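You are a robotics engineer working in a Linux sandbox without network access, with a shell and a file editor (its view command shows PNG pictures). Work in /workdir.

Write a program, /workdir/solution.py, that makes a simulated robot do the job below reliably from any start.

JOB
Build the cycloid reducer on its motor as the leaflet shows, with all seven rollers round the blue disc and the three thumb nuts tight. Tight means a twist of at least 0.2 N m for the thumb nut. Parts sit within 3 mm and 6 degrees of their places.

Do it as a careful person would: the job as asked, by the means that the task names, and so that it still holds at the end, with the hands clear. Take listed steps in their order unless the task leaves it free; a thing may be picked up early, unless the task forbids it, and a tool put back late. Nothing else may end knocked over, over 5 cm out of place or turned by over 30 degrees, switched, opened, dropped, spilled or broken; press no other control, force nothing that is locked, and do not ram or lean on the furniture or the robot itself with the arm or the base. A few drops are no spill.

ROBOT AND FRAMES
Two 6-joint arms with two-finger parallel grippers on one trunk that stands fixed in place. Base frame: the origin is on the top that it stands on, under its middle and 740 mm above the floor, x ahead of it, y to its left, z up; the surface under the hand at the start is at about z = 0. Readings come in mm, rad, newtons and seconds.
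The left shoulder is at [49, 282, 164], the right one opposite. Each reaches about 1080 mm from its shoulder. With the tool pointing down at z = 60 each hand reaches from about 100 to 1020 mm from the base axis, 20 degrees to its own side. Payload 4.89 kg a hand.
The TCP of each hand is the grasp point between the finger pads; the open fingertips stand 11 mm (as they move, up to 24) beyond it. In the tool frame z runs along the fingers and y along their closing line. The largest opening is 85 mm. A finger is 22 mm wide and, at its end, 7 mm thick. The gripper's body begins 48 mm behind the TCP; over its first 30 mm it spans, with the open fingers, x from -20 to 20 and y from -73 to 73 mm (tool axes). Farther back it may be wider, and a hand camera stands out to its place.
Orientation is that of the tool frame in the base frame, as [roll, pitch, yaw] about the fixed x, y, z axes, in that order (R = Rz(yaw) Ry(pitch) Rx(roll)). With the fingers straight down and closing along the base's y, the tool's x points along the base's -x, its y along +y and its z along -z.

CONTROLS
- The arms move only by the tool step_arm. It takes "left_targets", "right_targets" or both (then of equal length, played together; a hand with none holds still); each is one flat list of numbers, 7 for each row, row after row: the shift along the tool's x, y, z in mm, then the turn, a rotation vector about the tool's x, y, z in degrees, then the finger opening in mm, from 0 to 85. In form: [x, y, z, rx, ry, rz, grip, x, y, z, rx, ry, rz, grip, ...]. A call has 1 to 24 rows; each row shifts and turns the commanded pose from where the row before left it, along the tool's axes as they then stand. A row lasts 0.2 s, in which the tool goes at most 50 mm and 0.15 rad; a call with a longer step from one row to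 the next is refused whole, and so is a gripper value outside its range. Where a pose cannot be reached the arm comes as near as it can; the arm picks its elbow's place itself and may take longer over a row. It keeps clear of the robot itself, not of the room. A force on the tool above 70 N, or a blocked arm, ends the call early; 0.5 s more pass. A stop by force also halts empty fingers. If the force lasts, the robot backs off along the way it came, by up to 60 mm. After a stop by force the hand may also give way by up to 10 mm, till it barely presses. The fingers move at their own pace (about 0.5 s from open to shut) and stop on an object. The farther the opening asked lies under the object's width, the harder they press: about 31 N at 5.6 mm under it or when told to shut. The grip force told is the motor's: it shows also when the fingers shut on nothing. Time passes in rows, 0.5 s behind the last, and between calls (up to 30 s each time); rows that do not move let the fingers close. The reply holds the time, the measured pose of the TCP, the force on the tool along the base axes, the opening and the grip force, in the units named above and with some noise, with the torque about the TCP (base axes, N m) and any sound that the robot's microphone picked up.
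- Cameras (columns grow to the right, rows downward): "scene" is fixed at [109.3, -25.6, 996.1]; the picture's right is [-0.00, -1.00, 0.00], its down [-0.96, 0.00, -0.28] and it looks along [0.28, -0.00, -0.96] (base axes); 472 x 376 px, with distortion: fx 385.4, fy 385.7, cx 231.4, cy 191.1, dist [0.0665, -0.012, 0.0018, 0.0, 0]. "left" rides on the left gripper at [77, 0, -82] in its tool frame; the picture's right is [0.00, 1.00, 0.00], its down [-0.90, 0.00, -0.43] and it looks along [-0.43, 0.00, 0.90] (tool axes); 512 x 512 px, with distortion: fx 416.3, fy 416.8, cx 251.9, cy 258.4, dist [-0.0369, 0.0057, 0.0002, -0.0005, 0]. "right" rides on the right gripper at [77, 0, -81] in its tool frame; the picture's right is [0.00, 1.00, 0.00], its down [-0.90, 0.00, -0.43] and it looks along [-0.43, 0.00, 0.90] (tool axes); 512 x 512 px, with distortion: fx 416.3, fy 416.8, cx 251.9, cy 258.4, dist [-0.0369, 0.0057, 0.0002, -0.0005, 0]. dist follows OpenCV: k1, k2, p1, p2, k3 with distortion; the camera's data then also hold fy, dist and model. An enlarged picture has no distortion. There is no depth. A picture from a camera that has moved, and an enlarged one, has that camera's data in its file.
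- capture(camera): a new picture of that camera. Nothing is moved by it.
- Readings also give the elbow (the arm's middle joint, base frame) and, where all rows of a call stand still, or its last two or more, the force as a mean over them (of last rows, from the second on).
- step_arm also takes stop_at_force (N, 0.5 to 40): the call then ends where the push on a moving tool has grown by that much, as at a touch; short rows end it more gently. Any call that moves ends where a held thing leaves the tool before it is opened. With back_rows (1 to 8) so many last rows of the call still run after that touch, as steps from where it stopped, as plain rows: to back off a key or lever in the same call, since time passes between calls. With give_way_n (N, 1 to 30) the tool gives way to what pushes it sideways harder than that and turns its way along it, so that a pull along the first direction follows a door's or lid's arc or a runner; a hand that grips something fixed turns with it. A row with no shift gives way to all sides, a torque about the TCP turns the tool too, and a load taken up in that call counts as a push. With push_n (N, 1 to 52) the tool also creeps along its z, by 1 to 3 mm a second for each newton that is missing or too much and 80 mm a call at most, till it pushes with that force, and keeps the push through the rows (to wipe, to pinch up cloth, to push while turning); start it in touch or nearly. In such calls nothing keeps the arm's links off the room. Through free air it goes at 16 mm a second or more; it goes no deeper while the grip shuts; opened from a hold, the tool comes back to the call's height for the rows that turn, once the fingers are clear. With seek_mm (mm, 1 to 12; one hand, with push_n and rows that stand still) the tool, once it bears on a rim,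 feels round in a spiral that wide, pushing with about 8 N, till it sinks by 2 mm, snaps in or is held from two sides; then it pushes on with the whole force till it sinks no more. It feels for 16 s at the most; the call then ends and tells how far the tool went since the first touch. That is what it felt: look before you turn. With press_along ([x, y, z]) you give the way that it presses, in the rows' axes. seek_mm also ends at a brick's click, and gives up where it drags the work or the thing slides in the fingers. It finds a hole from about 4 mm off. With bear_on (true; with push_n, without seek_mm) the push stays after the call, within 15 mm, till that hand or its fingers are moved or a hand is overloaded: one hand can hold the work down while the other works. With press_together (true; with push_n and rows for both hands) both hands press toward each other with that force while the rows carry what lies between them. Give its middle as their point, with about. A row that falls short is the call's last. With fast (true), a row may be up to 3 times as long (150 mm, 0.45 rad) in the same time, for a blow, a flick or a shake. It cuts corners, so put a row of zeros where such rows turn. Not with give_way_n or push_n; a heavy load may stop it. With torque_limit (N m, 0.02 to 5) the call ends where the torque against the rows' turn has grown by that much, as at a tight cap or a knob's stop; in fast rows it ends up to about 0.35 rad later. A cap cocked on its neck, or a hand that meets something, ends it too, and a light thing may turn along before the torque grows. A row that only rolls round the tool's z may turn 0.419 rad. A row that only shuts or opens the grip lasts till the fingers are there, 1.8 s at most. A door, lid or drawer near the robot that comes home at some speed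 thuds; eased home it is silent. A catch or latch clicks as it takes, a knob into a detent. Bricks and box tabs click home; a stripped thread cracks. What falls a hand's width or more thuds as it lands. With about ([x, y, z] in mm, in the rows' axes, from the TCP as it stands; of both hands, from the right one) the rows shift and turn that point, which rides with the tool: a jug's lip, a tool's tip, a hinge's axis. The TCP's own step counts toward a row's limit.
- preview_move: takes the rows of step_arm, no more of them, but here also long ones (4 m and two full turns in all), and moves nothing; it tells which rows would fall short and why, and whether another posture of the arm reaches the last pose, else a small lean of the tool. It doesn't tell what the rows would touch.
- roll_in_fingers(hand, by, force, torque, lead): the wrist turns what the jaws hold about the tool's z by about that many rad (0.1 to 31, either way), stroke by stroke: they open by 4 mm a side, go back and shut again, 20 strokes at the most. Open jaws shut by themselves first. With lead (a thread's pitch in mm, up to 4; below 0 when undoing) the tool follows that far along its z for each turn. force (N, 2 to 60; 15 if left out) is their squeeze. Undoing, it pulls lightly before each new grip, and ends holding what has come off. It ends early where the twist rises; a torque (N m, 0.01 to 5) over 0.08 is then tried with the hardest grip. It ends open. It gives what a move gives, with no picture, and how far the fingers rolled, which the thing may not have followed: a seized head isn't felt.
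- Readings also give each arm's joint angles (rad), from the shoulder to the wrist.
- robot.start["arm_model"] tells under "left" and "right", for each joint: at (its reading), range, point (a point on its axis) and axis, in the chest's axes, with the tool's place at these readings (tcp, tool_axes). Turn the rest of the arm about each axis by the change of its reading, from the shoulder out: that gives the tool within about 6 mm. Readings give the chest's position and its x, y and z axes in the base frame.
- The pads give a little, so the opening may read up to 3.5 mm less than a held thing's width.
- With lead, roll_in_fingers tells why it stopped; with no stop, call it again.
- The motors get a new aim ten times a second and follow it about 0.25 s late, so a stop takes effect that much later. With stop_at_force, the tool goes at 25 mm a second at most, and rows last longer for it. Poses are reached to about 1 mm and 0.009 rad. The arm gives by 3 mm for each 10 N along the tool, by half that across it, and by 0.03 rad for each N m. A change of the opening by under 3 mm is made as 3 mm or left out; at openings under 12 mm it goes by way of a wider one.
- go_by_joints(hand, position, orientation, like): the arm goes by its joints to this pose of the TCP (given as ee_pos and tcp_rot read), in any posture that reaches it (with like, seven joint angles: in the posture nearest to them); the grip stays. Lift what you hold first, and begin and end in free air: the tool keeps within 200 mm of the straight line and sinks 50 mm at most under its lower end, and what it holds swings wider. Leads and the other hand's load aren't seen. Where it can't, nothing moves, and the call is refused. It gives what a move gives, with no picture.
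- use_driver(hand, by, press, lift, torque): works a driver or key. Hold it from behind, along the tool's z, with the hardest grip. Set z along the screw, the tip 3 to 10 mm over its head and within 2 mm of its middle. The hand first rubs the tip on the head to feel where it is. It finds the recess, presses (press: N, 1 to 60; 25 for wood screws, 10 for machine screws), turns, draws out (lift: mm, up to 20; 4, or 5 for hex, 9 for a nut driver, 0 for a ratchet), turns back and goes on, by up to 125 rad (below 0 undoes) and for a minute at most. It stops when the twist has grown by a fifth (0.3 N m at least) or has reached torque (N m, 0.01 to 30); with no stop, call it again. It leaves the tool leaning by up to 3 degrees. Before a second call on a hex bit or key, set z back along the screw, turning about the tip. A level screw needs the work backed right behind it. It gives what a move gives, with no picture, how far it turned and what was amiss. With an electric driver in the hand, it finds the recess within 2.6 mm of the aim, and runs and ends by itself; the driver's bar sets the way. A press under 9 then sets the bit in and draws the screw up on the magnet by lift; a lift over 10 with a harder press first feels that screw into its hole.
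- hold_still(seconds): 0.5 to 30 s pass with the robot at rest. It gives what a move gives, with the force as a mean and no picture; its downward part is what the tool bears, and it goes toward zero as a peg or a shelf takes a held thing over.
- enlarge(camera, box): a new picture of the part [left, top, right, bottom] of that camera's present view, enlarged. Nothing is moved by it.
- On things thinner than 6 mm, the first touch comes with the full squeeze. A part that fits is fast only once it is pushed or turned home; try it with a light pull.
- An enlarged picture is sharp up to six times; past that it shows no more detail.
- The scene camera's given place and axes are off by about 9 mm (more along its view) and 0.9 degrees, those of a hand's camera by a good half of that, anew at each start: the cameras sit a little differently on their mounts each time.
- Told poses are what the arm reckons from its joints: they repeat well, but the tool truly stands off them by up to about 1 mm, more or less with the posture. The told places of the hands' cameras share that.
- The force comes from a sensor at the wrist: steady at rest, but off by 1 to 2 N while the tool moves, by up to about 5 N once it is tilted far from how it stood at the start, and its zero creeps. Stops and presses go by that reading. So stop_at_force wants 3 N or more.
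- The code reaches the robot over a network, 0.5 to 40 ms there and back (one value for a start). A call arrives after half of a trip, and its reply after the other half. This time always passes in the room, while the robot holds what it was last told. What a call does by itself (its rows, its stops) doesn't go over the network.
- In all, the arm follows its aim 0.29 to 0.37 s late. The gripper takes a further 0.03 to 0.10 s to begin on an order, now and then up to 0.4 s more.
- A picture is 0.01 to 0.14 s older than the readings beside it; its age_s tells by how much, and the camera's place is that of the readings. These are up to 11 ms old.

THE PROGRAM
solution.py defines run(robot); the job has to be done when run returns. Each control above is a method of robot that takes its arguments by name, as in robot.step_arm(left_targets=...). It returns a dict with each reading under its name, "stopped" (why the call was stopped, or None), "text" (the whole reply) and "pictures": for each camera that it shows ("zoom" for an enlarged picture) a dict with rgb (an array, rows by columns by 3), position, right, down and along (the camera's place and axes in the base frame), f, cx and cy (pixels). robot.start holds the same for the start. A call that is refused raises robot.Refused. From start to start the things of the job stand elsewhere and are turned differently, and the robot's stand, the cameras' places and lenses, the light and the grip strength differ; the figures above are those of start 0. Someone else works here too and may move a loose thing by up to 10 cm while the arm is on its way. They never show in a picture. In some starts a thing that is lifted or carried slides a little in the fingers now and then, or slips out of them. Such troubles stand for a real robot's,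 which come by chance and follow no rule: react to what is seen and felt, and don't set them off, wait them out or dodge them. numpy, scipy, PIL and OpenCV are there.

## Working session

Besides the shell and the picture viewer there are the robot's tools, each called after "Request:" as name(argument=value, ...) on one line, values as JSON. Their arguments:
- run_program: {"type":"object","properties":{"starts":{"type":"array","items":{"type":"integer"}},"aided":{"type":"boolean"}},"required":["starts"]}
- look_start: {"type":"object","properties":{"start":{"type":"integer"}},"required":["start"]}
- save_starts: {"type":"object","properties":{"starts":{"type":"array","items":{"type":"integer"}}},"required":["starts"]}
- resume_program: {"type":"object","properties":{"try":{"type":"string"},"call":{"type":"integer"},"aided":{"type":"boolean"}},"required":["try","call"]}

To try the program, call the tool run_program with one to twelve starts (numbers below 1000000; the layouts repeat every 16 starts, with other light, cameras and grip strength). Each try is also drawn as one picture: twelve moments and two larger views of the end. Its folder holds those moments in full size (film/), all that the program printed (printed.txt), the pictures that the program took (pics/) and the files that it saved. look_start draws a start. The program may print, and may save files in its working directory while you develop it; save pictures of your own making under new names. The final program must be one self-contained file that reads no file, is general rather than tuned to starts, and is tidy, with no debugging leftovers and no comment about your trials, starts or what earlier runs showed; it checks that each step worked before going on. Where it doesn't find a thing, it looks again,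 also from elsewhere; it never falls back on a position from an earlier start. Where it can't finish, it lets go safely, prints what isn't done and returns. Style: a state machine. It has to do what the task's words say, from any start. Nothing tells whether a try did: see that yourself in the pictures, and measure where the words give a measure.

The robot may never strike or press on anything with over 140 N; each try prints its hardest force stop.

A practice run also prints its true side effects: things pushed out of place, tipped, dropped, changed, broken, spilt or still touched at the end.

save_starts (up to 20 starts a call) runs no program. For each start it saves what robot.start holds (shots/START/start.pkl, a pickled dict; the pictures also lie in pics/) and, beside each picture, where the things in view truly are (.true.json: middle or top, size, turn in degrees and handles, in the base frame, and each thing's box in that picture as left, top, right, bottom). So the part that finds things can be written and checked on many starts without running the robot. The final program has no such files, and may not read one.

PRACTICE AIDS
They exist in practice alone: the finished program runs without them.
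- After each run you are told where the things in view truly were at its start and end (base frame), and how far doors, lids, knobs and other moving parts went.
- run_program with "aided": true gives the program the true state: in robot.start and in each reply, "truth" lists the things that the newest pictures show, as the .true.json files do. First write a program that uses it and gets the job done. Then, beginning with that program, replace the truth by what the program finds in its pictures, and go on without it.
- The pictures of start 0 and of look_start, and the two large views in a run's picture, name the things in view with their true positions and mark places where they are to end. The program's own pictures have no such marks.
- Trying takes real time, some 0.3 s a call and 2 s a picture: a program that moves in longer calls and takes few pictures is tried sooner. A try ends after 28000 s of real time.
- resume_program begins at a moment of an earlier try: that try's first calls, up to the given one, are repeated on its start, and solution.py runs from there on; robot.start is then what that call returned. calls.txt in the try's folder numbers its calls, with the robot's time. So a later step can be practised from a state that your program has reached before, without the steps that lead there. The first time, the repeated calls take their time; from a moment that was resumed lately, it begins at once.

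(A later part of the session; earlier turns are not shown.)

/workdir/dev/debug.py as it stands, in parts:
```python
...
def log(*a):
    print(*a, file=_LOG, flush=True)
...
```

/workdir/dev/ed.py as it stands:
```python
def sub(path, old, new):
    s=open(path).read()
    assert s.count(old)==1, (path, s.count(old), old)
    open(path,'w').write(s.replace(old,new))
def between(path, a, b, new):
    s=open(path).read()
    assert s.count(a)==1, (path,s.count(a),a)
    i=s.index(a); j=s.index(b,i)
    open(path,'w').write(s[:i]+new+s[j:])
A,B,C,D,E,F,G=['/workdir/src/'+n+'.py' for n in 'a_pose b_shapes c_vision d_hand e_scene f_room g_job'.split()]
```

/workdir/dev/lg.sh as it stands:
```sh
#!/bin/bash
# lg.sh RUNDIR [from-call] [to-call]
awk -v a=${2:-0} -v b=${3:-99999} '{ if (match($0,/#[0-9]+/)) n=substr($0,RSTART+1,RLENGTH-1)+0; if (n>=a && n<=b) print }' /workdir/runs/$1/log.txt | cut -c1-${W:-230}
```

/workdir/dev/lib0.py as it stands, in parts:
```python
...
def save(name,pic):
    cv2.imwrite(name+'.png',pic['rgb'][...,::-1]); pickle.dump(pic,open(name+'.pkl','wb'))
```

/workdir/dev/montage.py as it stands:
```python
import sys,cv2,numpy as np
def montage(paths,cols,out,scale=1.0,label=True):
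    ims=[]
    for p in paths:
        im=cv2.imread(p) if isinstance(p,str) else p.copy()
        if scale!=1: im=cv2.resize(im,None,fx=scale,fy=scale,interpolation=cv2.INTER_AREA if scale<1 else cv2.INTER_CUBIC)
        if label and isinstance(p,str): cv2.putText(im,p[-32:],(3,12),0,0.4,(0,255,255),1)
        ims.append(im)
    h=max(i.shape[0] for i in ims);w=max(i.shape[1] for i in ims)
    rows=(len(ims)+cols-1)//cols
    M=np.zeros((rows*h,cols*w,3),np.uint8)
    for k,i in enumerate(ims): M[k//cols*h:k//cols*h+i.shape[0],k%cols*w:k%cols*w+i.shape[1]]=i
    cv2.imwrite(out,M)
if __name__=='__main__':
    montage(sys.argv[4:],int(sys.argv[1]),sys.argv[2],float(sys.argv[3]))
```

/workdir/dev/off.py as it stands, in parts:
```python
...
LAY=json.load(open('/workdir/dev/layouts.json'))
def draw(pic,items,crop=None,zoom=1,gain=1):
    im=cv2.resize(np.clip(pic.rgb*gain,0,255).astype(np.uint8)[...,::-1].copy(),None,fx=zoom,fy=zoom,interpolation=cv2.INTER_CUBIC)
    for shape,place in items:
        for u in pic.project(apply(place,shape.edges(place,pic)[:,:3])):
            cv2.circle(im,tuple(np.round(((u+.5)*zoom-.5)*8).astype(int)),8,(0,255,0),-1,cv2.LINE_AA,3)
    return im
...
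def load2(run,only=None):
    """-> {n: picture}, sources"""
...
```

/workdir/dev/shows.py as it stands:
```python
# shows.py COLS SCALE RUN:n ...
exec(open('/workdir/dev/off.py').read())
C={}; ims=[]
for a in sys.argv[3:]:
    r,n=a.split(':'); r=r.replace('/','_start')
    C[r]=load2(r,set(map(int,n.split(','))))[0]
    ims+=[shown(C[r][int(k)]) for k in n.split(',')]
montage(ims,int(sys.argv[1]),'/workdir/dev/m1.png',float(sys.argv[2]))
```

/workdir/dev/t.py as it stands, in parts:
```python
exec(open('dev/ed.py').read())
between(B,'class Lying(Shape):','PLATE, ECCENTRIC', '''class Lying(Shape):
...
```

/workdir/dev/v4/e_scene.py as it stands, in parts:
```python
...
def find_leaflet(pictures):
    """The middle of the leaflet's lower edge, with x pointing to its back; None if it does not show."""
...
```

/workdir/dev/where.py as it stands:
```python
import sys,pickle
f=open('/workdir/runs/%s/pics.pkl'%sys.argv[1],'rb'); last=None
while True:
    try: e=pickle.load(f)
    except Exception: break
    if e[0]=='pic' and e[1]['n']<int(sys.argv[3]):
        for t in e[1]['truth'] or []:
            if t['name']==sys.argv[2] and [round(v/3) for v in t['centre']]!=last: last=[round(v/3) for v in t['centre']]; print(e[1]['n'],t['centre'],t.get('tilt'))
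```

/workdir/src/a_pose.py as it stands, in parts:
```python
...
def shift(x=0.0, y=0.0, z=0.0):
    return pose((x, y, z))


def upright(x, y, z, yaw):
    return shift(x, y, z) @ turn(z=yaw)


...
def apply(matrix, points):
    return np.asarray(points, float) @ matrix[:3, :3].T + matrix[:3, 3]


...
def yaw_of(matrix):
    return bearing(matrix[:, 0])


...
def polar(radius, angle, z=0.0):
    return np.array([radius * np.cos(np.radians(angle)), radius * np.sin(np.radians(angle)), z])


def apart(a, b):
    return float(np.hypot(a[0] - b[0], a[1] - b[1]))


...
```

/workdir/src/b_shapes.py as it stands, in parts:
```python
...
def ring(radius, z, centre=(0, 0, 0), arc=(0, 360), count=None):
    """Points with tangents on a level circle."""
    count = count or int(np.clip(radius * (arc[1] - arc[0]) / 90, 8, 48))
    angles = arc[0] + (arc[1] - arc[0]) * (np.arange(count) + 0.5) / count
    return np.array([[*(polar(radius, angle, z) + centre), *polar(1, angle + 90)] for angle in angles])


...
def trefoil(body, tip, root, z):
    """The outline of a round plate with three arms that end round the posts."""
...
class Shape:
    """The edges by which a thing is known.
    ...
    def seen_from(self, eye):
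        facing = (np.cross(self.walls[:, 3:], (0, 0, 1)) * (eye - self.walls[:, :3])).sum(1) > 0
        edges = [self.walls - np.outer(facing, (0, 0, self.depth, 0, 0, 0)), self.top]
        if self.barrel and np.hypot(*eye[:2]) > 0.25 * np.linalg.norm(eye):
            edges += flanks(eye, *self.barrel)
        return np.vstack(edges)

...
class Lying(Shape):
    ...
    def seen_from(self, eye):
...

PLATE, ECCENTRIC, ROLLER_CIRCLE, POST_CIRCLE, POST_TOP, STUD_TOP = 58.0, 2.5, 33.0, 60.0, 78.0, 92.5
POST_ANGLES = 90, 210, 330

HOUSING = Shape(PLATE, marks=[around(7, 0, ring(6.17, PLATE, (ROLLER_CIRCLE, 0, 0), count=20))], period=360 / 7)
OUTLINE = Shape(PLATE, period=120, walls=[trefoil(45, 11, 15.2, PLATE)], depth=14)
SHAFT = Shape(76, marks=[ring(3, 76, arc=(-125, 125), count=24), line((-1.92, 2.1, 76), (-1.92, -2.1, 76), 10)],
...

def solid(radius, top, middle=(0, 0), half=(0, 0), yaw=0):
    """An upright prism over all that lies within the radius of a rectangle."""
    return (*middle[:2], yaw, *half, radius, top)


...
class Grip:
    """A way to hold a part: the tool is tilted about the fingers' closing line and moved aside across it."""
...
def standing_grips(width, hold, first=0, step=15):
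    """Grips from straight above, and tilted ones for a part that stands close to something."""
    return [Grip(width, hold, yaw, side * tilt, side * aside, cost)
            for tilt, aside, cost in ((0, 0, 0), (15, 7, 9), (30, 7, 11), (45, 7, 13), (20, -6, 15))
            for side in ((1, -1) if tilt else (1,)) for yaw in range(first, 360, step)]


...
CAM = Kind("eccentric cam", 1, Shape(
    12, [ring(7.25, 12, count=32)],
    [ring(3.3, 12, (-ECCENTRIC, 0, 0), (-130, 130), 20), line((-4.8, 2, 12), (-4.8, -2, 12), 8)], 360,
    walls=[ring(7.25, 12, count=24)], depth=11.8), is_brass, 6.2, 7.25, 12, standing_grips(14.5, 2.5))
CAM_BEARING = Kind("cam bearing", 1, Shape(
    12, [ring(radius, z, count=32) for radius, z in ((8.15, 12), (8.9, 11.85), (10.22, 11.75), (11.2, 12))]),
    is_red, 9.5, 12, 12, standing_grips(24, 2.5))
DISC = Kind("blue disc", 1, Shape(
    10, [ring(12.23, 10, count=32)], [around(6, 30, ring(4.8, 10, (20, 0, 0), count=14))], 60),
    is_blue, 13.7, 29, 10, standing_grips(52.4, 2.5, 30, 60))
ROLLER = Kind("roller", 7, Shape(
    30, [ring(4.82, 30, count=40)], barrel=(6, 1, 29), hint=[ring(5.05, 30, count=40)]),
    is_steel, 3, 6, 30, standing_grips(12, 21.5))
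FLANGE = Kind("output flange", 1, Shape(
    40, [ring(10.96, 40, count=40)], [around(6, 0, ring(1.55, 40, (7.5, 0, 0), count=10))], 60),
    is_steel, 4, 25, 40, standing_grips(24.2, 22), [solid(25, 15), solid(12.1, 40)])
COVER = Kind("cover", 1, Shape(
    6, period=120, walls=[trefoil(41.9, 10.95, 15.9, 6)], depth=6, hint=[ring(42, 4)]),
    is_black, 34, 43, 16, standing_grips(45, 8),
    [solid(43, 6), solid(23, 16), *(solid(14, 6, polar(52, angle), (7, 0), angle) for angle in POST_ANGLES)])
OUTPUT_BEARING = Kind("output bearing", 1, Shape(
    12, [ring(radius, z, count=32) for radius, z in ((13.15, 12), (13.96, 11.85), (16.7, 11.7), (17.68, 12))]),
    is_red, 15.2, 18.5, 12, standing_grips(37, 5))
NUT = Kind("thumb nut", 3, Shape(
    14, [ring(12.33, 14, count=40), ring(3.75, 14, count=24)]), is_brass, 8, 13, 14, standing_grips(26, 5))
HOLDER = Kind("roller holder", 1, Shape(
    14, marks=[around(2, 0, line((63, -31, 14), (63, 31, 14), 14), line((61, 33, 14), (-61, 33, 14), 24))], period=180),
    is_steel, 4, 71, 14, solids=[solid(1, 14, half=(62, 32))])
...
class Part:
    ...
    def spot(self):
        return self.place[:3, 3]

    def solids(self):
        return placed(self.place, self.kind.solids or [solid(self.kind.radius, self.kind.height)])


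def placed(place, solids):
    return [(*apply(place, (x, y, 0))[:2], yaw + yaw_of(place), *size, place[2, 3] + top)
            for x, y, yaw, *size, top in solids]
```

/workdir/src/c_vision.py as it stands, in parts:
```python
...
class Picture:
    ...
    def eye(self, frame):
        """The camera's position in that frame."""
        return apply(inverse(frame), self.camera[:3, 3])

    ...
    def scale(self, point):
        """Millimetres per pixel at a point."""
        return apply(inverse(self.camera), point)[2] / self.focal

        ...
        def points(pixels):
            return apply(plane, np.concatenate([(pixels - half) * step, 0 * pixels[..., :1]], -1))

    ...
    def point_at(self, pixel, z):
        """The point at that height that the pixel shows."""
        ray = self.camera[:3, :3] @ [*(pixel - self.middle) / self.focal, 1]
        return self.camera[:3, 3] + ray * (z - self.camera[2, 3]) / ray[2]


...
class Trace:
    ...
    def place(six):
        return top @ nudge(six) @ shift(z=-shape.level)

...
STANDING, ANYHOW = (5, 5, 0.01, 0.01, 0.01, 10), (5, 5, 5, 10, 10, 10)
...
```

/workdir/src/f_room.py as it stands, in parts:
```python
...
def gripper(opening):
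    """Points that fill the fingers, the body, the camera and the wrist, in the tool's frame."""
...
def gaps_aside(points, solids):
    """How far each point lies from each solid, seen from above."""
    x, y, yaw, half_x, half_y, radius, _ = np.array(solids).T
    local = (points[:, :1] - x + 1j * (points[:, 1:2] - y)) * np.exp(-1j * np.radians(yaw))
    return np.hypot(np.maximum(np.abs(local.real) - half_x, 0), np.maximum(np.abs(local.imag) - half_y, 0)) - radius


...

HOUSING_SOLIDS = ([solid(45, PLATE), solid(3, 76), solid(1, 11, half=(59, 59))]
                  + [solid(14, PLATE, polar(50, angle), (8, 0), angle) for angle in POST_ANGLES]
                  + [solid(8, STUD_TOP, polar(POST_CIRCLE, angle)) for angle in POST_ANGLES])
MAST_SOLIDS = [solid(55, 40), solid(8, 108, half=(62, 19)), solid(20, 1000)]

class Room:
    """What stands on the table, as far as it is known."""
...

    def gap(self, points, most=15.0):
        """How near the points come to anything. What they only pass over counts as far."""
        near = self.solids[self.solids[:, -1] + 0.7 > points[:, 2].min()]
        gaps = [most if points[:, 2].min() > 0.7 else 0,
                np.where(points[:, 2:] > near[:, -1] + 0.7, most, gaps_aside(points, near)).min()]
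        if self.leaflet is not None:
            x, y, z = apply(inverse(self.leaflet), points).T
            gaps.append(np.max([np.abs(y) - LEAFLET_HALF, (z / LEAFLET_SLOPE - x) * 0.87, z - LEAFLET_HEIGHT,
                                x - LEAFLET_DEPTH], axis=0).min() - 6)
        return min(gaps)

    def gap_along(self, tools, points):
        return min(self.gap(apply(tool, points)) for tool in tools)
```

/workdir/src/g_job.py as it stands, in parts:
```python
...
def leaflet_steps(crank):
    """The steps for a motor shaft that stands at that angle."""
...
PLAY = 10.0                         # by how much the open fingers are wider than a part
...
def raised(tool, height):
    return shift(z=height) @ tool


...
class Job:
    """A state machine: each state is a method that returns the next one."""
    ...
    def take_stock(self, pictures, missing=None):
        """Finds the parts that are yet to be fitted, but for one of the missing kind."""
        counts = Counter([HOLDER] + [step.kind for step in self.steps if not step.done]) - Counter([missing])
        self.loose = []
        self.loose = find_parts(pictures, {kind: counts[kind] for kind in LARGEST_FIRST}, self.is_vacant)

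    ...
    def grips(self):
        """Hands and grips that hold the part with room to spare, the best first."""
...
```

```bash
cd /workdir; sed -i 's/standing_grips(12, 21.5)/standing_grips(12, 22)/' src/b_shapes.py; cat > dev/t_find.py <<'E'
exec(open('/workdir/dev/off.py').read())
cv2.setNumThreads(1)
NAME={'eccentric cam':CAM,'cam bearing':CAM_BEARING,'lobed disc':DISC,'steel roller':ROLLER,'output flange':FLANGE,'reducer cover':COVER,'output bearing':OUTPUT_BEARING,'thumb nut':NUT,'roller holder':HOLDER}
def job(H,L):
    j=Job.__new__(Job); j.hand=H['left']; j.leaflet=L; j.loose=[]; j.part=None; j.steps=leaflet_steps(0); j.phantoms=[]; return j
_loc=locate; SUP=[]
def locate(picture,shape,guesses,radius,spread=STANDING):
    pl,su=_loc(picture,shape,guesses,radius,spread); SUP.append((shape,pl[:3,3],su)); return pl,su
if __name__=='__main__':
  for a in sys.argv[1:]:
    P,H=load2(a,set(range(100))); P=[p for p in P.values() if p.tag=='survey']; S=int(a.split('start')[1])%16
    W=[p for p in P if p.scale(p.point_at(p.size/2,0))>0.5 and p.source.name!='scene']
    W=[p for n in ('left','right') for p in [q for q in W if q.source.name==n][:15]]+[p for p in P if p.source.name=='scene'][1:]
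    T=LAY[str(S)]; t=time.time(); SUP.clear()
    j=job(H,find_leaflet(W[:30:5])); j.take_stock(W); parts=j.loose
    out=[]; ds=[]
    for o in T:
        if o['name'] in NAME:
            d=min([apart(o['centre'],p.spot) for p in parts if p.kind is NAME[o['name']]]+[999])
            if d>(22 if 'cover' in o['name'] else 4): out.append(('MISS',o['name'],o['centre']))
    sup=lambda p:max(su for sh,s,su in SUP if sh is p.kind.shape and apart(s,p.spot)<9)
    ok=lambda p:min(apart(o['centre'],p.spot) for o in T if NAME.get(o['name']) is p.kind)<22
    print(a,len(W),len(parts),'%.0fs'%(time.time()-t),out,'FALSE',[(p.kind.name,p.spot[:2].round().tolist(),round(sup(p),2)) for p in parts if not ok(p)],'low',[(p.kind.name,round(sup(p),2)) for p in parts if ok(p) and sup(p)<.78],flush=True)
E
export OMP_NUM_THREADS=1 OPENBLAS_NUM_THREADS=1; (timeout 560 python3 dev/t_find.py 022_start2010 022_start26 022_start22 022_start4 022_start1004 022_start1005 022_start2008 022_start2009 022_start2011 022_start2012 > dev/o0.txt 2>&1 &  timeout 560 python3 dev/t_find.py 022_start2013 022_start2014 021_start2000 021_start2001 021_start2002 021_start2003 021_start2005 021_start2007 020_start31 020_start27 > dev/o1.txt 2>&1; wait); cat dev/o0.txt dev/o1.txt
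```

```text
022_start2010 45 17 23s [('MISS', 'eccentric cam', [308.0, -238.0, 6.0]), ('MISS', 'thumb nut', [103.0, -296.0, 7.0])] FALSE [('thumb nut', [307.0, -235.0], 0.58), ('eccentric cam', [108.0, -381.0], 0.79)] low []
022_start26 45 17 21s [] FALSE [] low [('output bearing', 0.76), ('roller', 0.77)]
Traceback (most recent call last):
  File "/workdir/dev/t_find.py", line 23, in <module>
    print(a,len(W),len(parts),'%.0fs'%(time.time()-t),out,'FALSE',[(p.kind.name,p.spot[:2].round().tolist(),round(sup(p),2)) for p in parts if not ok(p)],'low',[(p.kind.name,round(sup(p),2)) for p in parts if ok(p) and sup(p)<.78],flush=True)
                                                                                                                                                   ~~^^^
  File "/workdir/dev/t_find.py", line 22, in <lambda>
    ok=lambda p:min(apart(o['centre'],p.spot) for o in T if NAME.get(o['name']) is p.kind)<22
                ~~~^^^^^^^^^^^^^^^^^^^^^^^^^^^^^^^^^^^^^^^^^^^^^^^^^^^^^^^^^^^^^^^^^^^^^^^
ValueError: min() iterable argument is empty
Traceback (most recent call last):
  File "/workdir/dev/t_find.py", line 23, in <module>
    print(a,len(W),len(parts),'%.0fs'%(time.time()-t),out,'FALSE',[(p.kind.name,p.spot[:2].round().tolist(),round(sup(p),2)) for p in parts if not ok(p)],'low',[(p.kind.name,round(sup(p),2)) for p in parts if ok(p) and sup(p)<.78],flush=True)
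                                                                                                                                                   ~~^^^
  File "/workdir/dev/t_find.py", line 22, in <lambda>
    ok=lambda p:min(apart(o['centre'],p.spot) for o in T if NAME.get(o['name']) is p.kind)<22
                ~~~^^^^^^^^^^^^^^^^^^^^^^^^^^^^^^^^^^^^^^^^^^^^^^^^^^^^^^^^^^^^^^^^^^^^^^^
ValueError: min() iterable argument is empty
```

```bash
cd /workdir; sed -i 's/ok=lambda p:min(apart(o\[.centre.\],p.spot) for o in T if NAME.get(o\[.name.\]) is p.kind)<22/ok=lambda p:min([apart(o["centre"],p.spot) for o in T if NAME.get(o["name"]) is p.kind] or [0])<22/' dev/t_find.py
export OMP_NUM_THREADS=1 OPENBLAS_NUM_THREADS=1; (timeout 560 python3 dev/t_find.py 022_start22 022_start4 022_start1004 022_start1005 022_start2008 022_start2009 022_start2011 022_start2012 020_start16 020_start17 020_start18 020_start24 > dev/o0.txt 2>&1 &  timeout 560 python3 dev/t_find.py 022_start2013 022_start2014 021_start2000 021_start2001 021_start2002 021_start2003 021_start2005 021_start2007 020_start31 020_start27 020_start28 020_start29 020_start30 > dev/o1.txt 2>&1; wait); cat dev/o0.txt dev/o1.txt | cut -c1-250
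```

```text
022_start22 45 17 20s [] FALSE [('thumb nut', [427.0, -161.0], 1.0)] low [('roller', 0.76)]
022_start4 45 17 21s [] FALSE [] low [('output bearing', 0.75)]
022_start1004 45 17 21s [] FALSE [] low [('roller', 0.77)]
022_start1005 45 17 24s [] FALSE [('thumb nut', [162.0, 74.0], 1.0)] low []
022_start2008 30 17 17s [] FALSE [('thumb nut', [439.0, -51.0], 1.0)] low [('roller', 0.68), ('roller', 0.75), ('roller', 0.74), ('roller', 0.72)]
022_start2009 45 17 22s [] FALSE [] low [('thumb nut', 0.64), ('roller', 0.72)]
022_start2011 45 17 21s [] FALSE [] low []
022_start2012 45 17 21s [] FALSE [] low [('thumb nut', 0.61), ('cam bearing', 0.77), ('roller', 0.72), ('roller', 0.68)]
020_start16 45 17 23s [] FALSE [('thumb nut', [325.0, 134.0], 1.0)] low []
020_start17 45 17 23s [] FALSE [('thumb nut', [322.0, 6.0], 1.0)] low []
020_start18 45 17 22s [] FALSE [] low [('roller', 0.76)]
020_start24 45 17 22s [] FALSE [('thumb nut', [439.0, -51.0], 0.84)] low [('roller', 0.67)]
022_start2013 45 17 21s [] FALSE [('thumb nut', [161.0, 75.0], 1.0)] low [('roller', 0.69)]
022_start2014 45 17 22s [] FALSE [] low [('roller', 0.75)]
021_start2000 45 17 22s [] FALSE [('thumb nut', [327.0, 133.0], 0.98)] low [('output bearing', 0.72), ('roller', 0.6)]
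021_start2001 45 17 24s [] FALSE [('thumb nut', [322.0, 7.0], 1.0)] low [('roller', 0.67), ('roller', 0.72), ('roller', 0.76)]
021_start2002 45 17 21s [] FALSE [] low [('roller', 0.71), ('roller', 0.72)]
021_start2003 45 17 22s [] FALSE [] low [('roller', 0.75), ('roller', 0.78), ('roller', 0.62)]
021_start2005 45 17 21s [] FALSE [] low []
021_start2007 45 17 21s [] FALSE [('thumb nut', [455.0, -106.0], 1.0)] low []
020_start31 45 17 21s [] FALSE [('thumb nut', [444.0, -216.0], 1.0)] low [('roller', 0.76)]
020_start27 45 17 22s [] FALSE [] low []
020_start28 45 17 22s [] FALSE [] low [('cam bearing', 0.78), ('roller', 0.64)]
020_start29 45 17 23s [] FALSE [('thumb nut', [161.0, 75.0], 1.0)] low []
020_start30 45 17 22s [] FALSE [] low [('roller', 0.74), ('roller', 0.77)]
```

```bash
cd /workdir; python3 dev/where.py 022_start2009 "eccentric cam" 3000 | tail -2; python3 dev/where.py 022_start2013 "output flange" 3000 | tail -2; grep -n "found" runs/022_start2013/log.txt | grep flange | sed -n 2,14p | cut -c1-130;  W=220 dev/lg.sh 022_start2012 972 984 | head -24
```

```text
6 [301.0, -189.0, 6.0] 0
111 [283.0, -99.0, 17.0] 0
6 [129.0, -177.0, 20.0] 0
486 [213.0, -17.0, 20.0] 180
474:   found [('lying output flange', 213, -39, 0), ('lying output flange', 258, 132, 0)]
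516:   found [('lying output flange', 243, 54, 58)]
536:   found [('lying output flange', 303, 111, 78), ('lying output flange', 243, 61, 78)]
578:   found [('lying output flange', 328, 59, 0), ('lying output flange', 258, 101, 0)]
615:   found [('lying output flange', 262, 57, 58), ('lying output flange', 240, 110, 58)]
651:   found [('lying output flange', 274, 104, 78), ('lying output flange', 242, 102, 78)]
686:   found [('lying output flange', 204, -38, 0), ('lying output flange', 242, 44, 0)]
718:   found [('lying output flange', 259, 55, 58)]
736:   found [('lying output flange', 272, 10, 78), ('lying output flange', 338, 59, 78)]
773:   found [('lying output flange', 233, -12, 0), ('lying output flange', 260, 115, 0)]
809:   found [('lying output flange', 236, 103, 58), ('lying output flange', 285, 27, 58)]
838:   found [('lying output flange', 267, 111, 78)]
861:   found [('lying output flange', 226, -35, 0), ('lying output flange', 339, 89, 0)]
   #972 preview: left : row 1 (row 1:  would meet the robot's body; short by 22.0 mm and 0.0 rad; another posture of  reaches the last pose)
   #973 preview: left : row 1 (row 1:  would meet the robot's body; short by 22.0 mm and 0.0 rad; another posture of  reaches the last pose)
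   #974 preview: left : row 1, 2 (row 1:  would meet the robot's body; short by 195.0 mm and 0.0 rad; another posture of  reaches the last pose)
   #975 preview: left : row 1 (row 1:  would meet the robot's body; short by 22.0 mm and 0.0 rad; another posture of  reaches the last pose)
   #976 preview: left : row 1 (row 1:  would meet the robot's body; short by 22.0 mm and 0.0 rad; another posture of  reaches the last pose)
   #977 preview: left : row 1, 2 (row 1:  would meet the robot's body; short by 195.0 mm and 0.0 rad; another posture of  reaches the last pose)
   #978 preview: left : row 1 (row 1:  would meet the robot's body; short by 22.0 mm and 0.0 rad; another posture of  reaches the last pose)
   #979 preview: left : row 1 (row 1:  would meet the robot's body; short by 22.0 mm and 0.0 rad; another posture of  reaches the last pose)
   #980 preview: left : row 1, 2 (row 1:  would meet the robot's body; short by 195.0 mm and 0.0 rad; another posture of  reaches the last pose)
  TROUBLE the arm does not get there
RECOVER 0 eccentric cam 
CHOOSE 0 eccentric cam 
SEARCH 0 eccentric cam 
   #981 preview: left : row 1 (row 1:  would meet the robot's body; short by 22.0 mm and 0.0 rad; another posture of  reaches the last pose)
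   #982 preview: left : row 1 (row 1:  would meet the robot's body; short by 22.0 mm and 0.0 rad; another posture of  reaches the last pose)
   #983 preview: left : row 1, 2 (row 1:  would meet the robot's body; short by 195.0 mm and 0.0 rad; another posture of  reaches the last pose)
  TROUBLE the arm does not get there
RECOVER 0 eccentric cam 
CHOOSE 0 eccentric cam 
SEARCH 0 eccentric cam 
   #984 preview: left : row 1 (row 1:  would meet the robot's body; short by 22.0 mm and 0.0 rad; another posture of  reaches the last pose)
```

```bash
cd /workdir; W=170 dev/lg.sh 022_start2012 900 972 | grep -v "preview\|  pic\|triang" | tail -12; python3 dev/shows.py 3 0.5 022/2013:496,499 2>&1 | tail -1; W=120 dev/lg.sh 022_start2013 484 510 | grep "pic" | head
```

```text
   found [('eccentric cam', 343, 16, 78)]
KeyError: 499
   pic 493 FLANGE: moved [ 3.95 -1.47 15.73] tilt [10.95 -2.62] yaw 9.3 support 0.51
   pic 493 LYING_FLANGE: moved [-13.42  -0.02  10.46] tilt [1.05 2.45] yaw -112.6 support 0.57
   pic 496 FLANGE: moved [ -2.75 -10.47   3.32] tilt [ 1.59 -4.75] yaw 9.5 support 0.54
   pic 496 LYING_FLANGE: moved [-2.14 13.13  1.19] tilt [ 0.15 -0.02] yaw -7.7 support 0.68
   pic 500 FLANGE: moved [3.12 5.98 7.53] tilt [ 0.53 -3.43] yaw 0.7 support 0.54
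   pic 500 LYING_FLANGE: moved [ 6.27 12.46  8.9 ] tilt [-0.45 -0.02] yaw 2.7 support 0.55
   pic 504 FLANGE: moved [ 3.03  3.99 10.88] tilt [3.25 2.14] yaw 28.4 support 0.52
   pic 504 LYING_FLANGE: moved [-0.87 -2.52  4.97] tilt [0.15 0.84] yaw -100.0 support 0.62
   pic 508 FLANGE: moved [-0.  0.  0.] tilt [0. 0.] yaw 0.0 support 0.00
   pic 508 LYING_FLANGE: moved [-12.6  -10.74  15.14] tilt [ 0.29 -0.48] yaw -58.6 support 0.59
```

```bash
cd /workdir; grep "^   #[0-9]* t" runs/022_start2012/log.txt | tail -8 | cut -c1-260; grep -n "found" runs/022_start2012/log.txt | tail -4| cut -c1-200; python3 dev/shows.py 4 0.6 022/2013:493,496,500,504 022/2014:600,603 2>&1 | tail -1;  W=120 dev/lg.sh 022_start2014 548 604 | grep "triang\|found" | tail
```

```text
   #777 t1240/2430 l   w85.3 F[0.3 0.2 0. ] at [398.  -2. 105.]  
   #780 t1245/2439 l   w85.3 F[0.4 0.4 0.1] at [412.  -4. 105.]  
   #798 t1252/2461 l   w85.3 F[-0.4 -0.6 -0.2] at [273. 341. 125.]  
   #799 t1254/2463 l   w85.3 F[-0.6 -0.5 -1.2] at [238. 428. 109.]  
   #812 t1258/2478 l   w85.3 F[ 0.1 -0.1 -0.2] at [229. 418. 108.]  
   #829 t1261/2495 l   w85.3 F[-0.1  0.2  0. ] at [228. 420. 104.] OFF[-2.7 -0.4 -1.1][-0.  0.  0.] 
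   #830 t1262/2496 l   w85.3 F[ 0.4 -0.2 -0.2] at [227. 422. 104.]  
   #1002 t1286/2641 l   w85.3 F[ 0.5 -0.3 -0.4] at [227. 422. 104.]  left hand out of reach, approached as far as the arm can: row 1 (row 1: the arm would meet the robot's body; short by 35.0 mm and 0.0 rad)
831:   found [('lying eccentric cam', 219, 438, 0), ('lying eccentric cam', 404, -10, 0)]
916:   found [('eccentric cam', 340, 15, 58)]
917:   found [('lying eccentric cam', 339, 16, 58)]
1002:   found [('eccentric cam', 343, 16, 78)]
KeyError: 600
   triangulated [579, 583] at [247.79  22.8  -22.43] lean 4.0 yaw 147.3 support 0.54
   triangulated [586, 590] at [137.9   97.15   4.68] lean 0.7 yaw 13.1 support 0.57
   triangulated [586, 593] at [137.18  84.25 -17.55] lean 3.8 yaw 12.0 support 0.41
   triangulated [590, 593] at [131.41  90.54  16.16] lean 3.0 yaw 12.3 support 0.49
   triangulated [586, 597] at [125.95 100.11 -18.34] lean 6.7 yaw 12.6 support 0.39
   triangulated [586, 597] at [130.24  85.69 -21.1 ] lean 7.5 yaw 10.6 support 0.49
   triangulated [590, 597] at [134.39  86.42  27.29] lean 3.3 yaw 14.0 support 0.48
   triangulated [593, 597] at [130.28  86.26   3.84] lean 2.6 yaw 102.7 support 0.63
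   triangulated [601, 604] at [145.74  15.12   2.04] lean 0.8 yaw -0.0 support 0.46
   triangulated [601, 604] at [156.63  -4.96   4.79] lean 3.2 yaw 13.2 support 0.76
```

```bash
cd /workdir; cat > dev/t_under.py <<'E'
exec(open('/workdir/dev/off.py').read())
ims=[]
P,H=load2('021_start2006',{690})
p=P[690]; h=p.log['housing']
sh=Shape(11,[ring(r,11,count=60) for r in (36,40)]+[ring(45,44,count=80)])
ims.append(draw(p,[(sh,h)],zoom=1.4,gain=1.6))
P,H=load2('021_start2005',{620}); p=P[620]; ims.append(draw(p,[(sh,p.log['housing'])],zoom=1.4,gain=1.6))
P,H=load2('022_start2013',{493,496}); ims+=[draw(p,[],zoom=1.4) for p in P.values()]
montage(ims,2,'/workdir/dev/m1.png',1)
E
python3 dev/t_under.py; python3 - <<'E'
from PIL import Image
im=Image.open('/workdir/runs/021_start2001/film.png').crop((270,710,400,810)).resize((910,700),Image.LANCZOS); im.save('/workdir/dev/m2.png')
E
```

```text
(no output)
```

View /workdir/dev/m1.png

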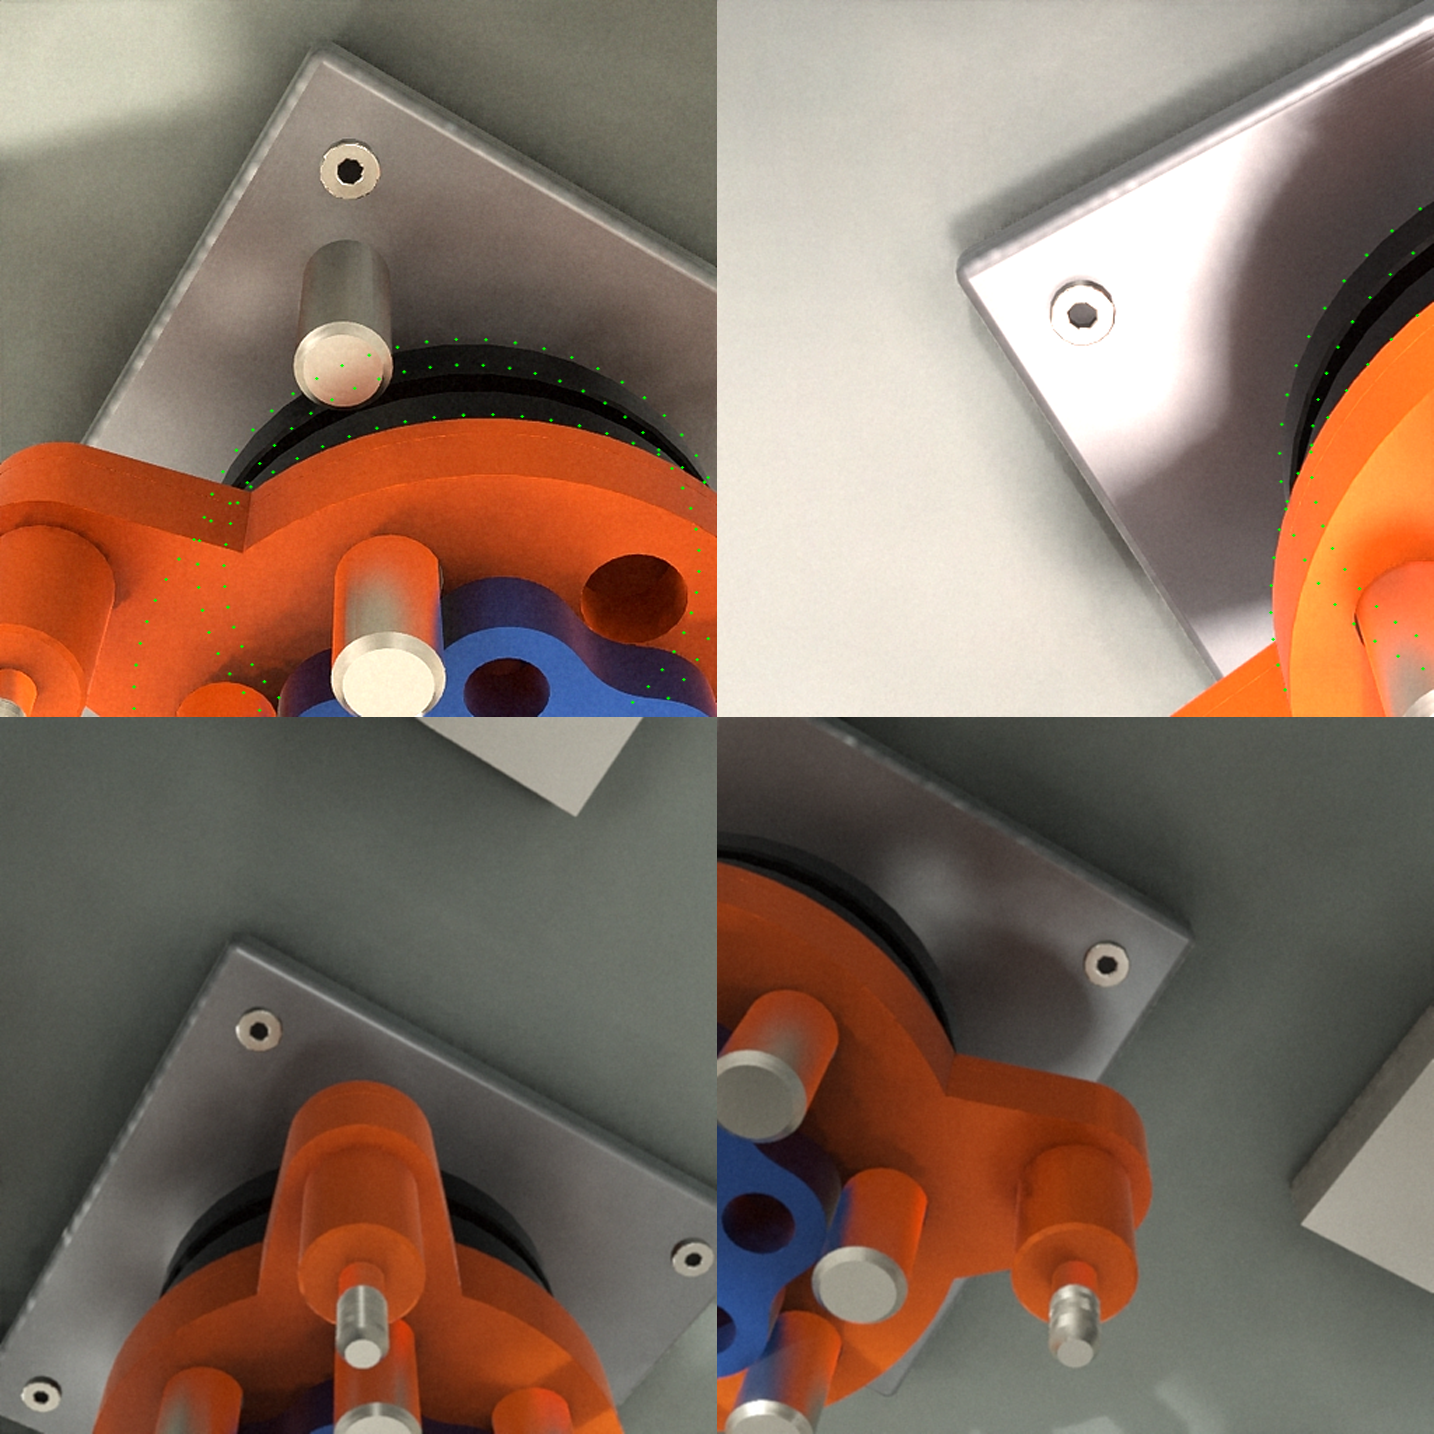

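```bash
cd /workdir; python3 - <<'E'
exec(open('dev/ed.py').read())
sub(B,'''def solid(radius, top, middle=(0, 0), half=(0, 0), yaw=0):
    """An upright prism over all that lies within the radius of a rectangle."""
    return (*middle[:2], yaw, *half, radius, top)
''','''def solid(radius, top, middle=(0, 0), half=(0, 0), yaw=0, bottom=-np.inf):
    """An upright prism over all that lies within the radius of a rectangle."""
    return (*middle[:2], yaw, *half, radius, bottom, top)
''')
sub(B,"""    return [(*apply(place, (x, y, 0))[:2], yaw + yaw_of(place), *size, place[2, 3] + top)
            for x, y, yaw, *size, top in solids]""","""    return [(*apply(place, (x, y, 0))[:2], yaw + yaw_of(place), *size, place[2, 3] + bottom, place[2, 3] + top)
            for x, y, yaw, *size, bottom, top in solids]""")
sub(B,"PLATE, ECCENTRIC, ROLLER_CIRCLE, POST_CIRCLE, POST_TOP, STUD_TOP = 58.0, 2.5, 33.0, 60.0, 78.0, 92.5\nPOST_ANGLES = 90, 210, 330\n",
      "BASE, UNDERSIDE, PLATE, POST_TOP, STUD_TOP = 11.0, 44.0, 58.0, 78.0, 92.5     # heights on the housing\nECCENTRIC, ROLLER_CIRCLE, POST_CIRCLE, POST_ANGLES = 2.5, 33.0, 60.0, (90, 210, 330)\n")
sub(B,"walls=[trefoil(45, 11, 15.2, PLATE)], depth=14)","walls=[trefoil(45, 11, 15.2, PLATE)], depth=PLATE - UNDERSIDE)")
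sub(B,"is_brass, 8, 13, 14, standing_grips(26, 5))","is_brass, 10, 13, 14, standing_grips(26, 5))")
sub(F,"    x, y, yaw, half_x, half_y, radius, _ = np.array(solids).T\n","    x, y, yaw, half_x, half_y, radius = np.array(solids).T[:6]\n")
between(F,"HOUSING_SOLIDS =","MAST_SOLIDS","""HOUSING_SOLIDS = ([solid(1, BASE, half=(59, 59)), solid(40, UNDERSIDE), solid(45, PLATE, bottom=UNDERSIDE), solid(3, 76)]
                  + [solid(14, PLATE, polar(50, angle), (8, 0), angle, UNDERSIDE) for angle in POST_ANGLES]
                  + [solid(8, STUD_TOP, polar(POST_CIRCLE, angle), bottom=PLATE) for angle in POST_ANGLES])
""")
between(F,"    def gap(self","        if self.leaflet",'''    def gap(self, points, most=15.0):
        """How near the points come to anything. What they only pass over or under counts as far."""
        heights = points[:, 2:]
        near = self.solids[self.solids[:, -1] + 0.7 > heights.min()]
        passed = (heights > near[:, -1] + 0.7) | (heights < near[:, -2] - 2)
        gaps = [most if heights.min() > 0.7 else 0, np.where(passed, most, gaps_aside(points, near)).min()]
''')
E
cat > dev/mc3.py <<'E'
exec(open('/workdir/dev/off.py').read())
room=Room(placed(np.eye(4),HOUSING_SOLIDS),None)
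rng=np.random.default_rng(0)
def samples(kind,z,n):
    out=[]
    while len(out)<n:
        p=upright(*rng.uniform(-95,95,2),z,rng.uniform(0,360))
        pts=apply(p,kind.shape.seen_from(np.array([0,0,1000.]))[:,:3]) if kind.stands_as else apply(p,ring(kind.radius,0)[:,:3])
        box=np.abs(pts[:,:2]).max(1)
        if z==0 and box.min()>60 and box.min()<66 or z==11 and np.abs(p[:2,3]).max()<58 and np.hypot(*pts[:,:2].T).min()>40: out.append(p)
    return out
PTS={}
def oks(grips,S):
    def ok(p,g):
        pts=PTS.setdefault(g.width,gripper(g.width+PLAY)) if g.width not in PTS else PTS[g.width]; t=p@g.tool
        return room.gap(apply(t,pts))>1 and room.gap_along([t@shift(z=-20),t@shift(z=-40),raised(t@shift(z=-40),20)],pts)>1
    return np.array([any(ok(p,g) for g in grips) for p in S])
def sg(kind,pairs,yaws=range(0,360,15)):
    g=kind.grips[0]; return [Grip(g.width,g.hold,yaw,s*t,s*a) for t,a in pairs for s in (1,-1) for yaw in yaws]
for kind in [globals()[n] for n in sys.argv[1:]]:
    for z in (0,11):
        S=samples(kind,z,40); base=oks(kind.grips,S); R=[p for p,b in zip(S,base) if not b]
        if kind.stands_as:
            e=kind.stands_as.height/2; g=kind.grips[0]
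            opts={str(p):sg(kind,[p],(0,180)) for p in ((35,7),(45,0),(60,7),(60,0),(45,-e/2),(60,-e/2))}
            opts.update({'end%s'%(p,):[Grip(2*e,g.hold,y,s*p[0],s*p[1]) for s in(1,-1) for y in (90,270)] for p in ((60,7),(60,0))})
        else: opts={str(p):sg(kind,[p]) for p in ((45,0),(60,7),(60,0),(60,-5))}
        print('L' if kind.stands_as else '',kind.name,z,'%.2f'%base.mean(),{k:round(float(base.mean()+oks(g,R).sum()/len(S)),2) for k,g in opts.items()},flush=True)
E
export OMP_NUM_THREADS=1 OPENBLAS_NUM_THREADS=1; (timeout 560 python3 dev/mc3.py ROLLER NUT LYING_NUT > dev/o0.txt 2>&1 & timeout 560 python3 dev/mc3.py CAM CAM_BEARING LYING_ROLLER LYING_CAM > dev/o1.txt 2>&1; wait); cat dev/o0.txt dev/o1.txt
```

```text
 roller 0 1.00 {'(45, 0)': 1.0, '(60, 7)': 1.0, '(60, 0)': 1.0, '(60, -5)': 1.0}
 roller 11 0.60 {'(45, 0)': 0.6, '(60, 7)': 0.6, '(60, 0)': 0.6, '(60, -5)': 0.85}
 thumb nut 0 1.00 {'(45, 0)': 1.0, '(60, 7)': 1.0, '(60, 0)': 1.0, '(60, -5)': 1.0}
 thumb nut 11 0.93 {'(45, 0)': 0.98, '(60, 7)': 0.98, '(60, 0)': 1.0, '(60, -5)': 1.0}
L thumb nut 0 0.78 {'(35, 7)': 0.78, '(45, 0)': 0.9, '(60, 7)': 0.93, '(60, 0)': 0.93, '(45, -3.5)': 0.95, '(60, -3.5)': 0.95, 'end(60, 7)': 0.78, 'end(60, 0)': 0.78}
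L thumb nut 11 0.53 {'(35, 7)': 0.53, '(45, 0)': 0.55, '(60, 7)': 0.55, '(60, 0)': 0.6, '(45, -3.5)': 0.6, '(60, -3.5)': 0.68, 'end(60, 7)': 0.55, 'end(60, 0)': 0.6}
 eccentric cam 0 1.00 {'(45, 0)': 1.0, '(60, 7)': 1.0, '(60, 0)': 1.0, '(60, -5)': 1.0}
 eccentric cam 11 0.78 {'(45, 0)': 0.8, '(60, 7)': 0.8, '(60, 0)': 0.88, '(60, -5)': 0.93}
 cam bearing 0 1.00 {'(45, 0)': 1.0, '(60, 7)': 1.0, '(60, 0)': 1.0, '(60, -5)': 1.0}
 cam bearing 11 0.88 {'(45, 0)': 0.9, '(60, 7)': 0.95, '(60, 0)': 1.0, '(60, -5)': 1.0}
L roller 0 0.97 {'(35, 7)': 0.97, '(45, 0)': 0.97, '(60, 7)': 0.97, '(60, 0)': 0.97, '(45, -7.5)': 1.0, '(60, -7.5)': 1.0, 'end(60, 7)': 0.97, 'end(60, 0)': 0.97}
L roller 11 0.72 {'(35, 7)': 0.72, '(45, 0)': 0.75, '(60, 7)': 0.75, '(60, 0)': 0.8, '(45, -7.5)': 0.82, '(60, -7.5)': 0.85, 'end(60, 7)': 0.72, 'end(60, 0)': 0.72}
L eccentric cam 0 0.75 {'(35, 7)': 0.75, '(45, 0)': 0.9, '(60, 7)': 0.75, '(60, 0)': 0.9, '(45, -3.0)': 1.0, '(60, -3.0)': 1.0, 'end(60, 7)': 0.75, 'end(60, 0)': 0.75}
L eccentric cam 11 0.45 {'(35, 7)': 0.45, '(45, 0)': 0.48, '(60, 7)': 0.48, '(60, 0)': 0.53, '(45, -3.0)': 0.5, '(60, -3.0)': 0.57, 'end(60, 7)': 0.45, 'end(60, 0)': 0.53}
```

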